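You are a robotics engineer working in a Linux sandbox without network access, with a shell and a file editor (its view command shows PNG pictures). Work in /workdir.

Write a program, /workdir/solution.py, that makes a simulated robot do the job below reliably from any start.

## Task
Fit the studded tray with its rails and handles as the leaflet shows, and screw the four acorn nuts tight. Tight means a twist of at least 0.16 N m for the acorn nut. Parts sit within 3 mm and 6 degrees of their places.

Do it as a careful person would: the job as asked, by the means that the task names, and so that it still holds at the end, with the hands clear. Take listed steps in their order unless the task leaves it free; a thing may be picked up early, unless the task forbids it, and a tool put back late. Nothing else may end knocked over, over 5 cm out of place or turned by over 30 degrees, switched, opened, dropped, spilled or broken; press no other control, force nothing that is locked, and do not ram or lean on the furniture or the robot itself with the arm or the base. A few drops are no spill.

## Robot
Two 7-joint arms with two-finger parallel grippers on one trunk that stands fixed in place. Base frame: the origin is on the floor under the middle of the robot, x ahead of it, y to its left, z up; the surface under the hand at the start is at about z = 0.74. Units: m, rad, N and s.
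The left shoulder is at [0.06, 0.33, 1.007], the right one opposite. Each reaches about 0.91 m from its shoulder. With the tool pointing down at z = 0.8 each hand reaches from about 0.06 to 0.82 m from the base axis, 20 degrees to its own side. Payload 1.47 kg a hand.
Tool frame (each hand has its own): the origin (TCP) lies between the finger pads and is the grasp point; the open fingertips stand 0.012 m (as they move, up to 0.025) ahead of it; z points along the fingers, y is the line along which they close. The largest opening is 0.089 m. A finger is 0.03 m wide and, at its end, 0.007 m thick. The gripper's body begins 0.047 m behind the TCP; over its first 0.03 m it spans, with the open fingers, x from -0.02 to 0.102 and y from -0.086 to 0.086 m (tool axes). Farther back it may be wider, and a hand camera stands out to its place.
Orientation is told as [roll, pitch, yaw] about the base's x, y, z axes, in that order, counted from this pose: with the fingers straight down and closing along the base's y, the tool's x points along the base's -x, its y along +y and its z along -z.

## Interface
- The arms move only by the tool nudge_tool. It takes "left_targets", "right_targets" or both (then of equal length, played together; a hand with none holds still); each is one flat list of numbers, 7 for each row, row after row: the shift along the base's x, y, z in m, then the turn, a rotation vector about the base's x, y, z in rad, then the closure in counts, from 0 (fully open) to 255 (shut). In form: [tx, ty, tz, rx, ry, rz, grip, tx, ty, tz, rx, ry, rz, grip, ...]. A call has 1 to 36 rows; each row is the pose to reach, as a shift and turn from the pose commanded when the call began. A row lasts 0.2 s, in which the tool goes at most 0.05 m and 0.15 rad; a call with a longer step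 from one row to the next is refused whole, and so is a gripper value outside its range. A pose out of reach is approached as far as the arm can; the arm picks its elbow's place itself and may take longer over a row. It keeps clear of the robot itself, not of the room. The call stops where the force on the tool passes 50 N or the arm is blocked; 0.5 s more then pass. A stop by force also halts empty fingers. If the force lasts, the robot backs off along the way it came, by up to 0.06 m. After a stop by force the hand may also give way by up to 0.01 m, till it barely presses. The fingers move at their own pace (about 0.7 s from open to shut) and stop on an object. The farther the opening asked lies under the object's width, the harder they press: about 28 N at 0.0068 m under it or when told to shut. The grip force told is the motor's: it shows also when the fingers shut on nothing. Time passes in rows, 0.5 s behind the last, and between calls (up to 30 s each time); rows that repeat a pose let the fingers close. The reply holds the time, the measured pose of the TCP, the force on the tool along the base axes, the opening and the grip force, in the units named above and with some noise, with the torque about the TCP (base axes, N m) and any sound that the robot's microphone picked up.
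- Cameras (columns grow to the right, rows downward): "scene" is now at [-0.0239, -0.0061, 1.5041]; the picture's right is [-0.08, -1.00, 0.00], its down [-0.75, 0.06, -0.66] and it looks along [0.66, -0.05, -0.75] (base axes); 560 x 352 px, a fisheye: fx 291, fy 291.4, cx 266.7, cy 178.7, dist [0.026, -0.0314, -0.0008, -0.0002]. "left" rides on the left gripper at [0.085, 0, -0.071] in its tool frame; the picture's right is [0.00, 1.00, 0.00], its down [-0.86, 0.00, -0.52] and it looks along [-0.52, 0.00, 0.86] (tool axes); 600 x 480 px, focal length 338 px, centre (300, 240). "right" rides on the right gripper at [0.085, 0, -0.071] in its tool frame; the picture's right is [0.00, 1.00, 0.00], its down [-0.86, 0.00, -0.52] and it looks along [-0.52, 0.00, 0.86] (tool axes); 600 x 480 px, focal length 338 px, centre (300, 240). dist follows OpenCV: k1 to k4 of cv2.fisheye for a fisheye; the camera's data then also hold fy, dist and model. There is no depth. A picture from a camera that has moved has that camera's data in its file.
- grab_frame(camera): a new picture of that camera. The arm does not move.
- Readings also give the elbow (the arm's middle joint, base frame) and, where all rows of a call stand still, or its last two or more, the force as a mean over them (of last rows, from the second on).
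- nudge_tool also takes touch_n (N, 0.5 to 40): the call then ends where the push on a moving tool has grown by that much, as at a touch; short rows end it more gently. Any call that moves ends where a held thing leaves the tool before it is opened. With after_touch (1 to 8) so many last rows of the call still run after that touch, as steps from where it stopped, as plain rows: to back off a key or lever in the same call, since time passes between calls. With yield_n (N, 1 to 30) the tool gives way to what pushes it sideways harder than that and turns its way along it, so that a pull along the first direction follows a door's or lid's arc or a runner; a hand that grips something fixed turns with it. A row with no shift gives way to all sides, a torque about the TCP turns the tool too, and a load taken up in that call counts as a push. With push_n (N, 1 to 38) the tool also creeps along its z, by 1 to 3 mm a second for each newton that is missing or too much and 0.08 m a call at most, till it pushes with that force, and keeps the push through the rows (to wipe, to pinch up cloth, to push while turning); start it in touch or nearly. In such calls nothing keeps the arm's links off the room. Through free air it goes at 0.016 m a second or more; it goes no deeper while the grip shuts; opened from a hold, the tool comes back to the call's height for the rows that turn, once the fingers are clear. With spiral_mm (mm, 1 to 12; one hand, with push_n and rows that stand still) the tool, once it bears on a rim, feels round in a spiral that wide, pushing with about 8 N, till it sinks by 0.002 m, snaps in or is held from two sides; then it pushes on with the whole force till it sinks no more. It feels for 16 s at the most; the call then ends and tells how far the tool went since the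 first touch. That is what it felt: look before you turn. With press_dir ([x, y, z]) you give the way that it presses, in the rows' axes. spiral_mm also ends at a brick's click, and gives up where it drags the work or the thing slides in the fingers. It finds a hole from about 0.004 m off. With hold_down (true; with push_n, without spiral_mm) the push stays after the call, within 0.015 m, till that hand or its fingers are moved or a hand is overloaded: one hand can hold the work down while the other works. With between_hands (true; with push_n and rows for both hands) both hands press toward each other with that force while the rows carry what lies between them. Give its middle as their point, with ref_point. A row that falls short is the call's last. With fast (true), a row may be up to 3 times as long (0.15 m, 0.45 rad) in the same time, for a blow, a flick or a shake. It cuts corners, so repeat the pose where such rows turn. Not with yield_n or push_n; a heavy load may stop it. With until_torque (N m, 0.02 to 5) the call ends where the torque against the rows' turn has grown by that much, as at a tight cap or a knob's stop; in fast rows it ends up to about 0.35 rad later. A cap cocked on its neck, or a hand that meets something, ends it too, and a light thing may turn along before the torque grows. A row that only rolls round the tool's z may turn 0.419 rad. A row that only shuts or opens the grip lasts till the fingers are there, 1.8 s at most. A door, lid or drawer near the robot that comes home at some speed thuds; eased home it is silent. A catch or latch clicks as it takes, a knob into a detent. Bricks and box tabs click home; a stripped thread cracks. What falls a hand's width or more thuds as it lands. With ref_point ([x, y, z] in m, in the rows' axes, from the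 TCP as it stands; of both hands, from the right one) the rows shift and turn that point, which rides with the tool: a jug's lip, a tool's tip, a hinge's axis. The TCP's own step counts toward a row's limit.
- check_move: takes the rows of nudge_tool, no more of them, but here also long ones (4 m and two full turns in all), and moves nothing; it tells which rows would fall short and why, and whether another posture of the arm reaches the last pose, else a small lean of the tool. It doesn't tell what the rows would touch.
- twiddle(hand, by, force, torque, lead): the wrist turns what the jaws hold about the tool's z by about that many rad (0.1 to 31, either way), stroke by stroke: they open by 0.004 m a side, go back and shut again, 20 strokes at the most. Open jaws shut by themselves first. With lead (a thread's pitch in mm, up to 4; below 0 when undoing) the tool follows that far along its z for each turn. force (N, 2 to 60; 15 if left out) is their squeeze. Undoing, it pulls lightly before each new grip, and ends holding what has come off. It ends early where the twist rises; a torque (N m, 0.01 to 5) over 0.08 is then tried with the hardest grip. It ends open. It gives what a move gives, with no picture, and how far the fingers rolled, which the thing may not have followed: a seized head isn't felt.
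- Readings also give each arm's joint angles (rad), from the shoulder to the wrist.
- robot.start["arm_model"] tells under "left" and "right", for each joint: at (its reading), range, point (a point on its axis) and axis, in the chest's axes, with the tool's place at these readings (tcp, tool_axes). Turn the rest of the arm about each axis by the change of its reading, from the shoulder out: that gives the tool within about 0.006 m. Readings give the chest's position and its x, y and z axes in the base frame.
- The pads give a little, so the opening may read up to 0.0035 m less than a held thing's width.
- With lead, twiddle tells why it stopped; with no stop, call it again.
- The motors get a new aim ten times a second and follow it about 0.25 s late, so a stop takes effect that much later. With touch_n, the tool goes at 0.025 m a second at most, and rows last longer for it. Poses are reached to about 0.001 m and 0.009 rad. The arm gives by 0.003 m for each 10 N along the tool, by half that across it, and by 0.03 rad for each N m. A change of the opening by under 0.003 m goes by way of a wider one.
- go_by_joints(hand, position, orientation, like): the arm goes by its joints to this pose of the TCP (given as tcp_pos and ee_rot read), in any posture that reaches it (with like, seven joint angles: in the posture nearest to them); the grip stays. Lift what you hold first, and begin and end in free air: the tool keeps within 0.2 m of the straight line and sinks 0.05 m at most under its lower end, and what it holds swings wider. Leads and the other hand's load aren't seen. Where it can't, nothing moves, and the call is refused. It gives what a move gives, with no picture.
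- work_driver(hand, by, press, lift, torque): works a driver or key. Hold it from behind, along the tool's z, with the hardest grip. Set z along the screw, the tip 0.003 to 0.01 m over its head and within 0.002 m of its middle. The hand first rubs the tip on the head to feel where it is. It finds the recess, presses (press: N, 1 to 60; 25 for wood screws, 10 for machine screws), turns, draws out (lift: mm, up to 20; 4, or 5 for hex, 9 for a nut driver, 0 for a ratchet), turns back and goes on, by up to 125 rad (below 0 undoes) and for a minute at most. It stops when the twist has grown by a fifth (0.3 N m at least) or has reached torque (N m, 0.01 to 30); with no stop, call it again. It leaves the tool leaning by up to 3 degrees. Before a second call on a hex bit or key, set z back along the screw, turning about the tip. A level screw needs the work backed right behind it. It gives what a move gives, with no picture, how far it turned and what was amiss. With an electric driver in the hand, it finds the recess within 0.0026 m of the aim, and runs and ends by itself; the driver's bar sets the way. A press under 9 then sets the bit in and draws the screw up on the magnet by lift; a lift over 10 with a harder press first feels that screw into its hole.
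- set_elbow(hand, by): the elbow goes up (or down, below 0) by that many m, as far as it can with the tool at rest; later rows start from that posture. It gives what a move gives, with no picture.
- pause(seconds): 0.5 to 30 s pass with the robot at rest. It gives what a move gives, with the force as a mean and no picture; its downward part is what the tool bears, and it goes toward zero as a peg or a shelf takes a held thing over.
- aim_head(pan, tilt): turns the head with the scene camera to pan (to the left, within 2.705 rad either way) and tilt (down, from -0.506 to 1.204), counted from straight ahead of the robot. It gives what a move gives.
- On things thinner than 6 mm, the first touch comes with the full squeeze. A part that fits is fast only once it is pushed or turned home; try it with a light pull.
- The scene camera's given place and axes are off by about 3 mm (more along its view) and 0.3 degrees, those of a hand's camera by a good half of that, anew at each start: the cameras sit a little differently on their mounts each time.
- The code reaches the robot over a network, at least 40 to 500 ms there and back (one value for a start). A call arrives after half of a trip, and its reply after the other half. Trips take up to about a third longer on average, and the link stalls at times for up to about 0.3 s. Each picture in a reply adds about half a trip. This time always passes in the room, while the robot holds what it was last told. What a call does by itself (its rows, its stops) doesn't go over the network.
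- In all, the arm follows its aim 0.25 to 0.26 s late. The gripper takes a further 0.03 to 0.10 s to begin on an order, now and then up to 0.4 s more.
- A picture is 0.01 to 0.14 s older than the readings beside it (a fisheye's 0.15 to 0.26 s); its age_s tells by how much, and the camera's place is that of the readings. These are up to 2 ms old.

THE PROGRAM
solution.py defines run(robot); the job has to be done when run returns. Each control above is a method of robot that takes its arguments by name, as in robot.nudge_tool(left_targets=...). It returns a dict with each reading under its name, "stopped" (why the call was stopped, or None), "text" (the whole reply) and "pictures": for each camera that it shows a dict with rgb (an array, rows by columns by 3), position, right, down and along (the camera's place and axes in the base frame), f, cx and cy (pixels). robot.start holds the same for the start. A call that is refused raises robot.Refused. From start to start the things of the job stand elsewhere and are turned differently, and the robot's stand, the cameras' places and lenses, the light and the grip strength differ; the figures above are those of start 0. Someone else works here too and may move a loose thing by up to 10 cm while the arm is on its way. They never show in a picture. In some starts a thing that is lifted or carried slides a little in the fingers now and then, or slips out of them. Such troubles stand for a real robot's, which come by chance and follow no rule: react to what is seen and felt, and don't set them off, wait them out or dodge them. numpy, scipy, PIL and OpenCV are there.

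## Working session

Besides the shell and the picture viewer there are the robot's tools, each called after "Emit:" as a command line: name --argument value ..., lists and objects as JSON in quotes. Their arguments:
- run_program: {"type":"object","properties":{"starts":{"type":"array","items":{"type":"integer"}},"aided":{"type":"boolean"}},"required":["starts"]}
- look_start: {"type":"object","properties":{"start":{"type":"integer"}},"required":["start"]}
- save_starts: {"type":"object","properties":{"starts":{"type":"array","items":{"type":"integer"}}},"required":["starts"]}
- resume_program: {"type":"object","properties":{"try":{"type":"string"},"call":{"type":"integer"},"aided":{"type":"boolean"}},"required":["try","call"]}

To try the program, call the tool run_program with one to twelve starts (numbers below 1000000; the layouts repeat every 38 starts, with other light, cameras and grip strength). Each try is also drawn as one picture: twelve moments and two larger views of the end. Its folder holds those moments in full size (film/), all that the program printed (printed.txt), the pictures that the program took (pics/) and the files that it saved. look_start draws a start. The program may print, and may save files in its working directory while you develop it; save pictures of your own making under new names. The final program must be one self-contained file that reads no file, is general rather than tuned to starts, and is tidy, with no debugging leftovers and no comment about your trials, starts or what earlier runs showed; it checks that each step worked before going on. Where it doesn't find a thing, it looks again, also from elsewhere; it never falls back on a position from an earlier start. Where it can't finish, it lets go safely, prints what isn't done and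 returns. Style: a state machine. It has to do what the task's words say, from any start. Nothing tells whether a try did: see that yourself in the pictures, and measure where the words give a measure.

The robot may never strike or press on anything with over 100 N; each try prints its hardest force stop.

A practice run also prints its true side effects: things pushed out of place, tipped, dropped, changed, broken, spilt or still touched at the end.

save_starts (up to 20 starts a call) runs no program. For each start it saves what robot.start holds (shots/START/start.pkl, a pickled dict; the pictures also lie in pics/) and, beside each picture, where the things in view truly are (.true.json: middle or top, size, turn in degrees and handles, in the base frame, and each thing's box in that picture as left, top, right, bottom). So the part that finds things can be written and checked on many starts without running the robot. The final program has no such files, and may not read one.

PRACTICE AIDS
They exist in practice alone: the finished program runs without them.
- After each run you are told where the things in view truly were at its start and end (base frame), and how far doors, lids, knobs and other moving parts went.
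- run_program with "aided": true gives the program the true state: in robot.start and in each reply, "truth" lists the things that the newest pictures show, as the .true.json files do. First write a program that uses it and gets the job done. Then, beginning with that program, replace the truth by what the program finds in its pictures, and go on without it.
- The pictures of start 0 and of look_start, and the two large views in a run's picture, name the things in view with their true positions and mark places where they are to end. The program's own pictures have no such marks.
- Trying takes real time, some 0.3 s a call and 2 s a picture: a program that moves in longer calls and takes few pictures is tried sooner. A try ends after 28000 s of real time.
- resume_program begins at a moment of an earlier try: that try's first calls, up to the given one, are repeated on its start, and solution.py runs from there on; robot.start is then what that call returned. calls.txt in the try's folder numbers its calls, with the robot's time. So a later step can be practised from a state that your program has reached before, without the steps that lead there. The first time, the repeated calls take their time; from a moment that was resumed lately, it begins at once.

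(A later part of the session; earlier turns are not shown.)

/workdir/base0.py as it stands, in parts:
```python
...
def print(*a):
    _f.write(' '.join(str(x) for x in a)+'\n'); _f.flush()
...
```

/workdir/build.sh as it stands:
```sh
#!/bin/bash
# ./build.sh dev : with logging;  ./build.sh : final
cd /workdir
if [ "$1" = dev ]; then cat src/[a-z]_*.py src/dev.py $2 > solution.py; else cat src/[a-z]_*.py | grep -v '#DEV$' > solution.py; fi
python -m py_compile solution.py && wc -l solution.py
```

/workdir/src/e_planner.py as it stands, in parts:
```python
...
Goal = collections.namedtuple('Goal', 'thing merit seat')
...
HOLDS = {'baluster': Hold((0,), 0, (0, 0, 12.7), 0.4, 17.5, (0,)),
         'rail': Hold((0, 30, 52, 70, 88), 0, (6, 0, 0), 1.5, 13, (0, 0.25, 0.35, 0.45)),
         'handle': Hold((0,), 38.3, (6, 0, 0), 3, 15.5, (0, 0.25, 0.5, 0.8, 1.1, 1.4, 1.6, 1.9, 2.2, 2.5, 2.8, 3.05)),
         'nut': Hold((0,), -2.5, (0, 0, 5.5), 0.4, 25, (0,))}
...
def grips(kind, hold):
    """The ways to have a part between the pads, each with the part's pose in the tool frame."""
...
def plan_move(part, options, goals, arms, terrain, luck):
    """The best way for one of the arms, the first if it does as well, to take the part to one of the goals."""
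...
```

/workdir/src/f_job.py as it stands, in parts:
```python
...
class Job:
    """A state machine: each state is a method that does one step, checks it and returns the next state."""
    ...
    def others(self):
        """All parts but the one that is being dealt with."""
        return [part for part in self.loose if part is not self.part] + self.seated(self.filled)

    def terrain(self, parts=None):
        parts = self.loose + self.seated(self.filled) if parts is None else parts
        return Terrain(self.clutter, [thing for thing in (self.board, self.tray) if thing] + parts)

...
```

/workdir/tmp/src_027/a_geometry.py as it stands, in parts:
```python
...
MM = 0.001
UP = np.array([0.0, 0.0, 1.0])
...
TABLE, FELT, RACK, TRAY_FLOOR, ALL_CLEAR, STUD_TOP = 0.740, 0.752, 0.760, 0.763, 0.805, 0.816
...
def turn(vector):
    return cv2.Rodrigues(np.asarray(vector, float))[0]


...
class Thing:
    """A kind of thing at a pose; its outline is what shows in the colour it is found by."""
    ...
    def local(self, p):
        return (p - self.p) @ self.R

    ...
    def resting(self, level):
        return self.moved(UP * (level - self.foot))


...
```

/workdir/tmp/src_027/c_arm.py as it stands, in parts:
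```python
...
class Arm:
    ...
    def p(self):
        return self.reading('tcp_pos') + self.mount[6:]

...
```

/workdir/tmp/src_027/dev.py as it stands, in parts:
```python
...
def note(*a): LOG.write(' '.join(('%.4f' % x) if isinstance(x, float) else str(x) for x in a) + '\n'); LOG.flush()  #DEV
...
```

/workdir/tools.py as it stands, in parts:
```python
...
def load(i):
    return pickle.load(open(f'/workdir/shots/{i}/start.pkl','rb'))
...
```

```bash
cd /workdir && ls tmp/x*.py && for f in tmp/x[1-4].py; do echo "--- $f"; cat $f; done; cat tmp/w1.py
```

```text
tmp/x1.py
tmp/x2.py
tmp/x3.py
tmp/x4.py
tmp/x5.py
tmp/x_common.py
tmp/xl.py
--- tmp/x1.py


KIND = {v: k for k, v in NAMES.items()}
def true_thing(t):
    k = KIND[t['name']]; yaw = np.radians(t['yaw']); c = np.array(t['centre'], float)
    if k in SMALL: return Thing(k, c)
    if k == 'handle': return Thing(k, c - 0.021 * UP, turn(UP * yaw))
    if k == 'tray': return Thing(k, [c[0], c[1], TRAY_FLOOR], turn(UP * yaw))
    return Thing(k, c, turn(UP * yaw))
def world(job):
    for arm in job.arms: job.park(arm)
    job.link.call('aim_head', pan=0, tilt=0.95); job.link.call('grab_frame', camera='scene')
    things = [true_thing(t) for t in TRUTH[0] if t['name'] in KIND and t['tilt'] < 3]
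    job.tray = [t for t in things if t.kind == 'tray'][0]
    job.loose = [t for t in things if t.kind != 'tray']
    job.board = Thing('board', np.mean([t.p for t in things if t.kind == 'rail'], 0) * [1, 1, 0] + [-0.14, 0, FELT])
def run(robot):
    job = Job(robot); world(job)
    y = round(job.tray.p[1] * 100)
    kind = {3: 'rail', -7: 'handle', -2: 'baluster', 13: 'nut'}[y]
    part = min((t for t in job.loose if t.kind == kind), key=lambda t: apart(t.p, [0.5, 0.1 * (kind != 'nut')]))
    job.loose.remove(part); job.part = part
    seats = [k for k, s in enumerate(SEATS) if s.kind == kind]
    job.plan = plan = plan_step(part, seats, job.board, job.tray, job.arms, job.terrain(), 0)
    note(kind, plan.arm.name, plan.grip.lean, plan.grip.held.p, plan.goal.seat)
    job.pick(); job.carry(); arm = job.arm
    seat = plan.goal.thing.within(job.tray.p, job.tray.R)
    offs = [(0, 0), (1.2, 0), (0, -1.2), (-1.4, 1.4), (2.5, 0)]
    for off in offs:
        for method in 'ABCD':
            job.link.call('grab_frame', camera=arm.name)
            t = [t for t in TRUTH[0] if t['name'] == 'studded tray'][0]; tray = true_thing(t)
            p, R = job.held.frame_at(seat.carried(tray.p, tray.R))
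            top = p[2] + STUD_TOP - job.held.carried(p, R).foot
            c, tt = true_one(job.held.carried(arm.p, arm.R))
            note('--', off, method, 'tray', t['centre'][:2], t['yaw'], 'held', np.round((tt['centre'] - c) / MM, 1), tt['tilt'], arm.width)
            arm.settle(np.append(p[:2] + np.array(off) * MM, top + 0.004), R)
            def show(tag, t0):
                note('    ', tag, 'xy', np.round((arm.p - p)[:2] / MM, 1), 'depth %.1f' % ((top - arm.p[2]) / MM), 'rot', np.round(rotvec(arm.R @ R.T) * 1000), 'F', arm.reading('contact_force'), 'w', arm.width, 'dt %.1f' % (job.link.state['clock'] - t0), (job.link.state['stopped'] or '')[:40])
            t0 = job.link.state['clock']; show('start', t0)
            floor = top - (0.015 if kind != 'nut' else 0.006)
            try:
                if method == 'A':
                    for force in (3, 5, 8):
                        if arm.p[2] > floor + 2 * MM:
                            arm.lower(floor, force, 2.5 * MM); show('A%d' % force, t0)
                if method == 'B':
                    arm.play([(arm.p, arm.R)] * 8, push_n=5, press_dir=[0, 0, -1], yield_n=1.5); show('B', t0)
                    if off == offs[0]: note(job.link.state['text'][:600])
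                if method == 'C':
                    arm.play(arm.route((np.append(arm.p[:2], floor), arm.R), step=1.5 * MM), yield_n=1.5, touch_n=8); show('C', t0)
                    if off == offs[0]: note(job.link.state['text'][:600])
                if method == 'D':
                    arm.play([(arm.p, arm.R)] * 8, push_n=6, press_dir=[0, 0, -1]); show('D', t0)
                arm.play(arm.route((np.append(arm.p[:2], top + 0.008), arm.R), step=4 * MM)); show('up', t0)
            except Trouble as e:
                note('!!', e)
--- tmp/x2.py


KIND = {v: k for k, v in NAMES.items()}
def true_thing(t):
    k = KIND[t['name']]; yaw = np.radians(t['yaw']); c = np.array(t['centre'], float)
    if k in SMALL: return Thing(k, c)
    if k == 'handle': return Thing(k, c - 0.021 * UP, turn(UP * yaw))
    if k == 'tray': return Thing(k, [c[0], c[1], TRAY_FLOOR], turn(UP * yaw))
    return Thing(k, c, turn(UP * yaw))
def world(job):
    for arm in job.arms: job.park(arm)
    job.link.call('aim_head', pan=0, tilt=0.95); job.link.call('grab_frame', camera='scene')
    things = [true_thing(t) for t in TRUTH[0] if t['name'] in KIND and t['tilt'] < 3]
    job.tray = [t for t in things if t.kind == 'tray'][0]
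    job.loose = [t for t in things if t.kind != 'tray']
    job.board = Thing('board', np.mean([t.p for t in things if t.kind == 'rail'], 0) * [1, 1, 0] + [-0.14, 0, FELT])
def run(robot):
    job = Job(robot); world(job)
    y = round(job.tray.p[1] * 100)
    if y == 3:
        arm = job.arms[1]
        def euler(R): return Rotation.from_matrix(R @ TOOL_DOWN).as_euler('xyz').tolist()
        def gj(p, R, like):
            t0 = job.link.state['clock']
            try: job.link.call('go_by_joints', hand='right', position=list(p), orientation=euler(R), like=like); note('gj', arm.reading('joint angles'), arm.p, job.link.state['clock'] - t0)
            except Trouble as e: note(e)
        for like in ([2.745, -0.463, -2.335, 2.143, -0.609, 0.754, 1.868], [2.157, 0.864, -1.227, 1.993, 3.046, -0.138, 3.0], [0.3, 0.2, 0, 2, 2.9, -1.0, 2.9], [-2.8, -0.5, 2.8, 2.1, 0, 0.9, 0]):
            p, R = np.array([0.5, -0.2, 1.0]), tool_axes(0.3, -0.3)
            job.terrain().travel(arm, p, R); note('at', arm.reading('joint angles'))
            gj(p, R, like)
            arm.raise_elbow(); note('elbow', arm.reading('joint angles'))
            gj(*arm.parking, [-0.3, -0.3, 0, 2.3, 0, 1.2, 0])
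        return
    kind = 'nut'
    part = min((t for t in job.loose if t.kind == kind), key=lambda t: apart(t.p, [0.5, 0]))
    job.loose.remove(part); job.part = part
    seats = [k for k, s in enumerate(SEATS) if s.kind == kind]
    job.plan = plan = plan_step(part, seats, job.board, job.tray, job.arms, job.terrain(), 0)
    job.pick(); job.carry(); arm = job.arm
    seat = plan.goal.thing.moved(6.5 * MM * UP).within(job.tray.p, job.tray.R)
    for off in [(3.5, 0), (0, 2.6), (0, 0), (-1.8, 0), (0, 0), (0, -1.2), (0, 0)]:
        job.link.call('grab_frame', camera=arm.name)
        t = [t for t in TRUTH[0] if t['name'] == 'studded tray'][0]; tray = true_thing(t)
        p, R = job.held.frame_at(seat.carried(tray.p, tray.R))
        top = p[2] + STUD_TOP - job.held.carried(p, R).foot
        c, tt = true_one(job.held.carried(arm.p, arm.R))
        note('--', off, 'tray', t['centre'][:2], t['yaw'], 'held', np.round((tt['centre'] - c) / MM, 1), tt['tilt'])
        arm.settle(np.append(p[:2] + np.array(off) * MM, top + 0.006), R)
        def show(tag): note('  ', tag, np.round((arm.p - p)[:2] / MM, 1), 'd %.1f' % ((top - arm.p[2]) / MM), np.round(job.link.state.get(arm.name + '_mean force', arm.reading('contact_force')), 1), (job.link.state['stopped'] or '')[:40])
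        def by(v, **o): arm.play([(arm.p + np.array(v) * MM, arm.R)] * 4, **o)
        by([0, 0, 0]); show('start')
        arm.play([(arm.p, arm.R)] * 6, push_n=4, press_dir=[0, 0, -1]); show('push')
        by([0, 0, 2]); show('up2')
        by([0, 0, 1.5]); show('up3.5')
        arm.play([(arm.p, arm.R)] * 6, push_n=2, press_dir=[0, 0, -1]); show('push')
        if off[0] or off[1]:
            by(1.5 * arm.R[:, 1]); show('side+'); by(-3 * arm.R[:, 1]); show('side-'); by(1.5 * arm.R[:, 1]); show('mid')
        arm.play(arm.route((arm.p, turn(UP * 0.5) @ arm.R))); show('back')
        by([0, 0, 2]); show('up2')
        by([0, 0, 3]); show('up5')
        by([0, 0, 4]); show('up9')
--- tmp/x3.py
def overtighten(job, arc, swing):
    arm = job.arm; shut = arm.gap
    def show(tag): note('  OVER', tag, '%.2f' % swing(arm.R), arm.reading('wrist_torque'), arm.width, job.link.state['stopped'])
    if len(job.filled) < 12 or round(job.tray.p[1] * 100) % 2: return
    for k in range(3):
        arm.play([(arm.p, arm.R)] + arc(arm.p, arm.R, SWING, 3), [NUT_GAP] * 4, fast=True)
        arm.grip(0); show('gripped')
        for j in range(8):
            arm.play(arc(arm.p, arm.R, swing(arm.R) - 0.13, 1) * 3); show(j)
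--- tmp/x4.py

def nut_truth(job, goal):
    job.arm.look()
    T = [t for t in TRUTH[0] if t['name'] == 'acorn nut' and apart(t['centre'], goal.thing.p) < 0.01]
    return (T[0]['yaw'], T[0]['centre'][2]) if T else (np.nan, np.nan)

NUTS = [0]
def screw(self):
    arm, grip, goal = self.arm, self.plan.grip, self.plan.goal
    middle = grip.held.frame_at(goal.thing)[1]
    place = np.append(grip.held.carried(arm.p, arm.R).p[:2], goal.thing.p[2])
    def arc(p, R, end, rows):
        turns = [turn((end - rotvec(R @ middle.T)[2]) * k / rows * UP) for k in range(1, rows + 1)]
        return [(p + (R - T @ R) @ grip.held.p, T @ R) for T in turns]
    def at(a, dz=0): return grip.held.frame_at(Thing('nut', place + dz * UP, turn(a * UP) @ goal.thing.R))
    def log(tag):
        T, F, G, w, a = arm.reading('wrist_torque'), arm.reading('contact_force'), arm.reading('grip_force'), arm.width, rotvec(arm.R @ middle.T)[2]
        y, z = nut_truth(self, goal)
        note('  X %-8s hand %6.1f nut %7.1f z %.4f T %.3f w %.4f G %.1f' % (tag, np.degrees(a), y, z, T[2], w, G), F)
        return y, z, T[2]
    def back(a=SWING):
        s = (arm.p, arm.R); arm.play([s] + arc(*s, a, 3), [NUT_GAP] * 4, fast=True)
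    def stroke(end=-SWING, gap=grip.width - 0.011, rows=9, dz=0, first=False, **o):
        if not first: back()
        start = (arm.p, arm.R) if first else at(SWING, dz)
        return arm.play([start] * 2 + arc(*start, end, rows), [arm.gap] + [gap] * (rows + 1), **o)
    NUTS[0] += 1
    for k in range(50):
        stroke(first=k == 0)
        if k >= 24:
            y, z, T = log('run%d' % k)
            if z < 0.82235 or T > 0.06: break
    if NUTS[0] in (1, 3):
        high = 0
        for k in range(4):
            back(); start = at(SWING); arm.play([start] * 2, [arm.gap, grip.width - 0.011]); log('shut')
            for a in np.linspace(SWING, -SWING, 11)[1:]:
                arm.play([at(a)]); y, z, T = log('step'); high += T > 0.12
            if high > 3: break
    else:
        for k in range(4):
            stroke(); y, z, T = log('full')
            if T > 0.1: break
    def full():
        for k in range(3): stroke(); log('full')
    def shut():
        for k in range(3): stroke(gap=0); log('gap0')
    def fast():
        for k in range(2): stroke(gap=0, rows=3, fast=True); log('fast')
    def twid():
        for k in range(2):
            back(0.2); arm.play([at(0.2)] * 2); log('pre')
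            r = self.link.call('twiddle', hand=arm.name, by=0.4, force=60, torque=0.3); note('   ', r['text'][-420:].replace('\n', ' | ')); log('twiddle')
    def deep():
        for dz in (-0.003, 0.003): stroke(gap=0, dz=dz); log('dz%+d' % (dz / MM))
    for f in {1: (full, shut, fast, deep, twid), 2: (shut, full, twid), 3: (twid, full, shut), 4: (full, fast, deep, shut)}[NUTS[0]]:
        f()
    back(0); log('open')
    self.slack.remove(goal.seat); self.unchecked.add(goal.seat); self.let_go()
    return self.choose
Job.screw = screw
exec(open('/workdir/tmp/h.py').read())
def note(*a): pass
import os
def survey(run,name):
    D,V=saved_views(run,name); clock=D[-1]['read']['clock']
    S,H=pk(f'/workdir/runs/{run}/states.pkl'); s=[x for x in S if x['clock']>=clock and not x['stale']]
    s=s[0] if s else S[-1]
    T=lambda t:Thing(*t[:3]); b,tr=T(s['board']),T(s['tray'])
    for v in V:
        m=dict(s['arms'])[v.arm.name]; v.place(m)
    truth=[]
    for d in D:
        for t in d['truth']:
            if not any(u['name']==t['name'] and apart(u['centre'],t['centre'])<0.008 for u in truth): truth.append(t)
    known=[SEATS[k].carried(tr.p,tr.R) for k in s['filled']]
    return V,b,tr,known,truth
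def surveys(run): return [os.path.basename(f)[:3] for f in sorted(glob.glob(f'/workdir/runs/{run}/*_survey.pkl'))]
def judge(F,truth,known):
    T=[t for t in truth if KIND.get(t['name']) in('baluster','nut','rail','handle') and not any(k.kind==KIND[t['name']] and np.linalg.norm(centre(k)-t['centre'])<0.008 for k in known)]
    used=set(); out=[]; lo=1
    for f in F:
        k=min(range(len(T)),key=lambda k:apart(T[k]['centre'],centre(f))) if T else None
        if k is not None and apart(T[k]['centre'],centre(f))<0.012 and k not in used:
            used.add(k); t=T[k]; lo=min(lo,f.in_sight)
            if KIND[t['name']]!=f.kind or abs(np.degrees(f.tilt)-t['tilt'])>8 and not(f.kind in('rail','baluster') and abs(180-np.degrees(f.tilt)-t['tilt'])<8): out.append('WRONG %s t%.0f c%.2f for %s t%.0f'%(f.kind,np.degrees(f.tilt),f.cover,t['name'],t['tilt']))
        else: out.append('EXTRA %s c%.2f s%.2f (%.3f %.3f)'%(f.kind,f.cover,f.in_sight,*f.p[:2]))
    out+=['MISSED %s %s t%.0f'%(t['name'],t['centre'],t['tilt']) for k,t in enumerate(T) if k not in used]
    return 'n=%d min sight %.2f '%(len(F),lo)+' | '.join(out)
if __name__=='__main__':
  for run in sys.argv[1:]:
    run,_,only=run.partition(':')
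    if not surveys(run): continue
    V,b,*_=survey(run,surveys(run)[0]); find_clutter(V,b); FX=find_clutter.fixtures
    for name in surveys(run):
        if only and name not in only.split(','): continue
        V,b,tr,known,truth=survey(run,name); t0=time.time()
        F=find_parts(V,b,tr,find_clutter(V,b,FX),known)
        print(run,name,'%.0fs'%(time.time()-t0),judge(F,truth,known),flush=True)
```

```bash
cd /workdir && export OMP_NUM_THREADS=1 && cat > tmp/mkresume.py <<'EOF'
# writes a dev extra that presets what the job knew at a call of an earlier try
import sys,pickle,numpy as np
run,call=sys.argv[1],int(sys.argv[2])
S,H=pickle.load(open(f'/workdir/runs/{run}/states.pkl','rb'))
s=[x for x in S if x['call']<=call][-1]
print(s['call'],s['clock'],s['filled'],s['slack'],s['unchecked'],s['stale'],[(t[0],np.round(t[1],3)) for t in s['loose']],file=sys.stderr)
print(f'''
_init = Job.__init__
def init(self, robot):
    if 'arm_model' not in robot.start: robot.start['arm_model'] = ARM_MODEL
    _init(self, robot)
    self.tray = Thing('tray', {s['tray'][1].tolist()}, np.array({s['tray'][2].tolist()}))
    self.board = Thing('board', {s['board'][1].tolist()}, np.array({s['board'][2].tolist()}))
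    self.filled, self.calibrated, self.surveys = {s['filled']!r}, True, 1
    for arm in self.arms: arm.mount = np.array({ {n:m.tolist() for n,m in s['arms']}!r}[arm.name])
Job.__init__ = init
''')
st=pickle.load(open('/workdir/shots/0/start.pkl','rb'))
print('ARM_MODEL =',repr({h:{'point':np.array(st['arm_model'][h]['point']).tolist()} for h in ('left','right')}))
EOF
python tmp/mkresume.py 027_start142 1313 > tmp/r142.py; cat tmp/r142.py | cut -c1-200; sed -n '1310,1316p' runs/027_start142/calls.txt | cut -c1-150; ./build.sh dev tmp/r142.py
```

```text
_init = Job.__init__
def init(self, robot):
    if 'arm_model' not in robot.start: robot.start['arm_model'] = ARM_MODEL
    _init(self, robot)
    self.tray = Thing('tray', [0.4838895893675732, -0.017006962551896484, 0.763], np.array([[0.025356316130397145, -0.9996784769276047, 0.0], [0.9996784769276047, 0.025356316130397148, 0.0], [0.0, 0.0
    self.board = Thing('board', [0.5144999999999998, -0.018499999999999902, 0.752], np.array([[1.0, 0.0, 0.0], [0.0, 1.0, 0.0], [0.0, 0.0, 1.0]]))
    self.filled, self.calibrated, self.surveys = {0, 1, 2, 3, 4, 5, 6, 7, 8, 10, 11}, True, 1
    for arm in self.arms: arm.mount = np.array({'left': [0.00011218002520226669, 0.0012756478465333974, 0.0017022872476096537, 0.0014067156396771422, -0.000872304750954897, -0.0017517325956079453, 0.0
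Job.__init__ = init

ARM_MODEL = {'left': {'point': [[0.06, 0.33, 0.0], [0.06, 0.33, 0.0], [-0.0169, 0.3899, 0.2763], [0.029, 0.3708, 0.2932], [0.3493, 0.23, 0.3233], [0.3493, 0.23, 0.3233], [0.4183, 0.1981, 0.2263]]}, 'r
1310 2530.1 s grab_frame
1311 2531.4 s set_elbow
1312 2534.1 s nudge_tool
1313 2534.2 s grab_frame
1314 2537.2 s nudge_tool
1315 2537.3 s grab_frame
1316 2539.4 s nudge_tool
1743 solution.py1277 2467.8 {0, 1, 2, 3, 4, 5, 6, 7, 8, 10, 11} set() set() True []
```

Emit:
resume_program --try "027_start142" --call 1312 --aided true

```text
start 142: the program ran to its end; ended at 5053 s after 1286 calls; force stops 0; side effects: none; picture: runs/028_start142/film.png
truly, at the start (base frame, m): studded tray middle [0.485, -0.02, 0.784], turned -90.0 degrees; brass baluster middle [0.309, 0.195, 0.749], turned 89.0 degrees; brass baluster middle [0.633, 0.229, 0.766], turned 51.0 degrees; brass baluster middle [0.42, 0.258, 0.766], turned -156.0 degrees; brass baluster middle [0.374, 0.16, 0.766], turned 180.0 degrees; side rail middle [0.633, -0.02, 0.764], turned -90.0 degrees; arched handle middle [0.485, 0.17, 0.777], turned 0.0 degrees; side rail middle [0.677, -0.02, 0.764], turned -90.0 degrees; arched handle middle [0.485, -0.21, 0.777], turned 0.0 degrees; acorn nut middle [0.656, -0.183, 0.767], turned -105.0 degrees; acorn nut middle [0.492, -0.351, 0.755], turned 119.0 degrees; acorn nut middle [0.327, -0.331, 0.755], turned -53.0 degrees; acorn nut middle [0.449, -0.278, 0.767], turned 167.0 degrees; tumbler middle [0.575, -0.382, 0.769], turned -90.0 degrees; tumbler middle [0.656, -0.382, 0.769], turned -90.0 degrees; tumbler middle [0.575, -0.463, 0.769], turned -90.0 degrees
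truly, at the end (base frame, m): studded tray middle [0.49, -0.025, 0.784], turned -91.0 degrees; brass baluster middle [0.561, -0.146, 0.777], turned -55.0 degrees; brass baluster middle [0.417, -0.145, 0.777], turned -99.0 degrees; brass baluster middle [0.419, 0.097, 0.777], turned 159.0 degrees; brass baluster middle [0.565, -0.083, 0.772], turned -6.0 degrees; side rail middle [0.562, -0.026, 0.791], turned -91.0 degrees; arched handle middle [0.485, 0.17, 0.777], turned 0.0 degrees; side rail middle [0.395, -0.545, 0.749], turned 103.0 degrees; arched handle middle [0.494, 0.095, 0.808], turned 179.0 degrees; acorn nut middle [0.656, -0.182, 0.767], turned -105.0 degrees; acorn nut middle [0.492, -0.351, 0.755], turned 119.0 degrees; acorn nut middle [0.327, -0.331, 0.755], turned -53.0 degrees; acorn nut middle [0.449, -0.277, 0.767], turned 167.0 degrees; tumbler middle [0.575, -0.544, 0.769], turned -90.0 degrees; tumbler middle [0.575, -0.463, 0.769], turned -90.0 degrees; brown carton left wall middle [0.465, -0.69, 0.748], turned to 2.0 degrees (shut 90.0, open 0.0)
truly, parts that move: brown carton left wall turns from 90 (shut) to 0 (open) degrees: 2 at the start, 2 to 2 on the way, 2 at the end; brown carton left bottom flap turns from 90 (shut) to 0 (open) degrees: 0 at the start, 0 to 0.4 on the way, 0.3 at the end; brown carton front bottom flap turns from 90 (shut) to 0 (open) degrees: 0 at the start, 0 to 0.1 on the way, 0.1 at the end
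confirm: the baluster is not on its seat
confirm: the rail is not on its seat
confirm: the rail is not on its seat
confirm: the handle is not on its seat
confirm: the handle is not on its seat
confirm: the nut is not on its seat
confirm: the nut is not on its seat
confirm: the nut is not on its seat
slide_on: the rail does not go onto its stud
slide_on: the rail does not go onto its stud
slide_on: the rail does not go onto its stud
slide_on: the rail does not go onto its stud
slide_on: the rail does not go onto its stud
slide_on: the rail does not go onto its stud
carry: the right arm was stopped: stopped in row 1 (right hand): the held thing left the tool; the commanded pose is now the measured one
slide_on: the rail does not go onto its stud
choose: no loose rail is in sight
choose: no loose rail is in sight
choose: no loose rail is in sight
choose: no loose rail is in sight
slide_on: the rail does not go onto its stud
Not done: 1 x rail, 2 x handle, 4 x nut
```

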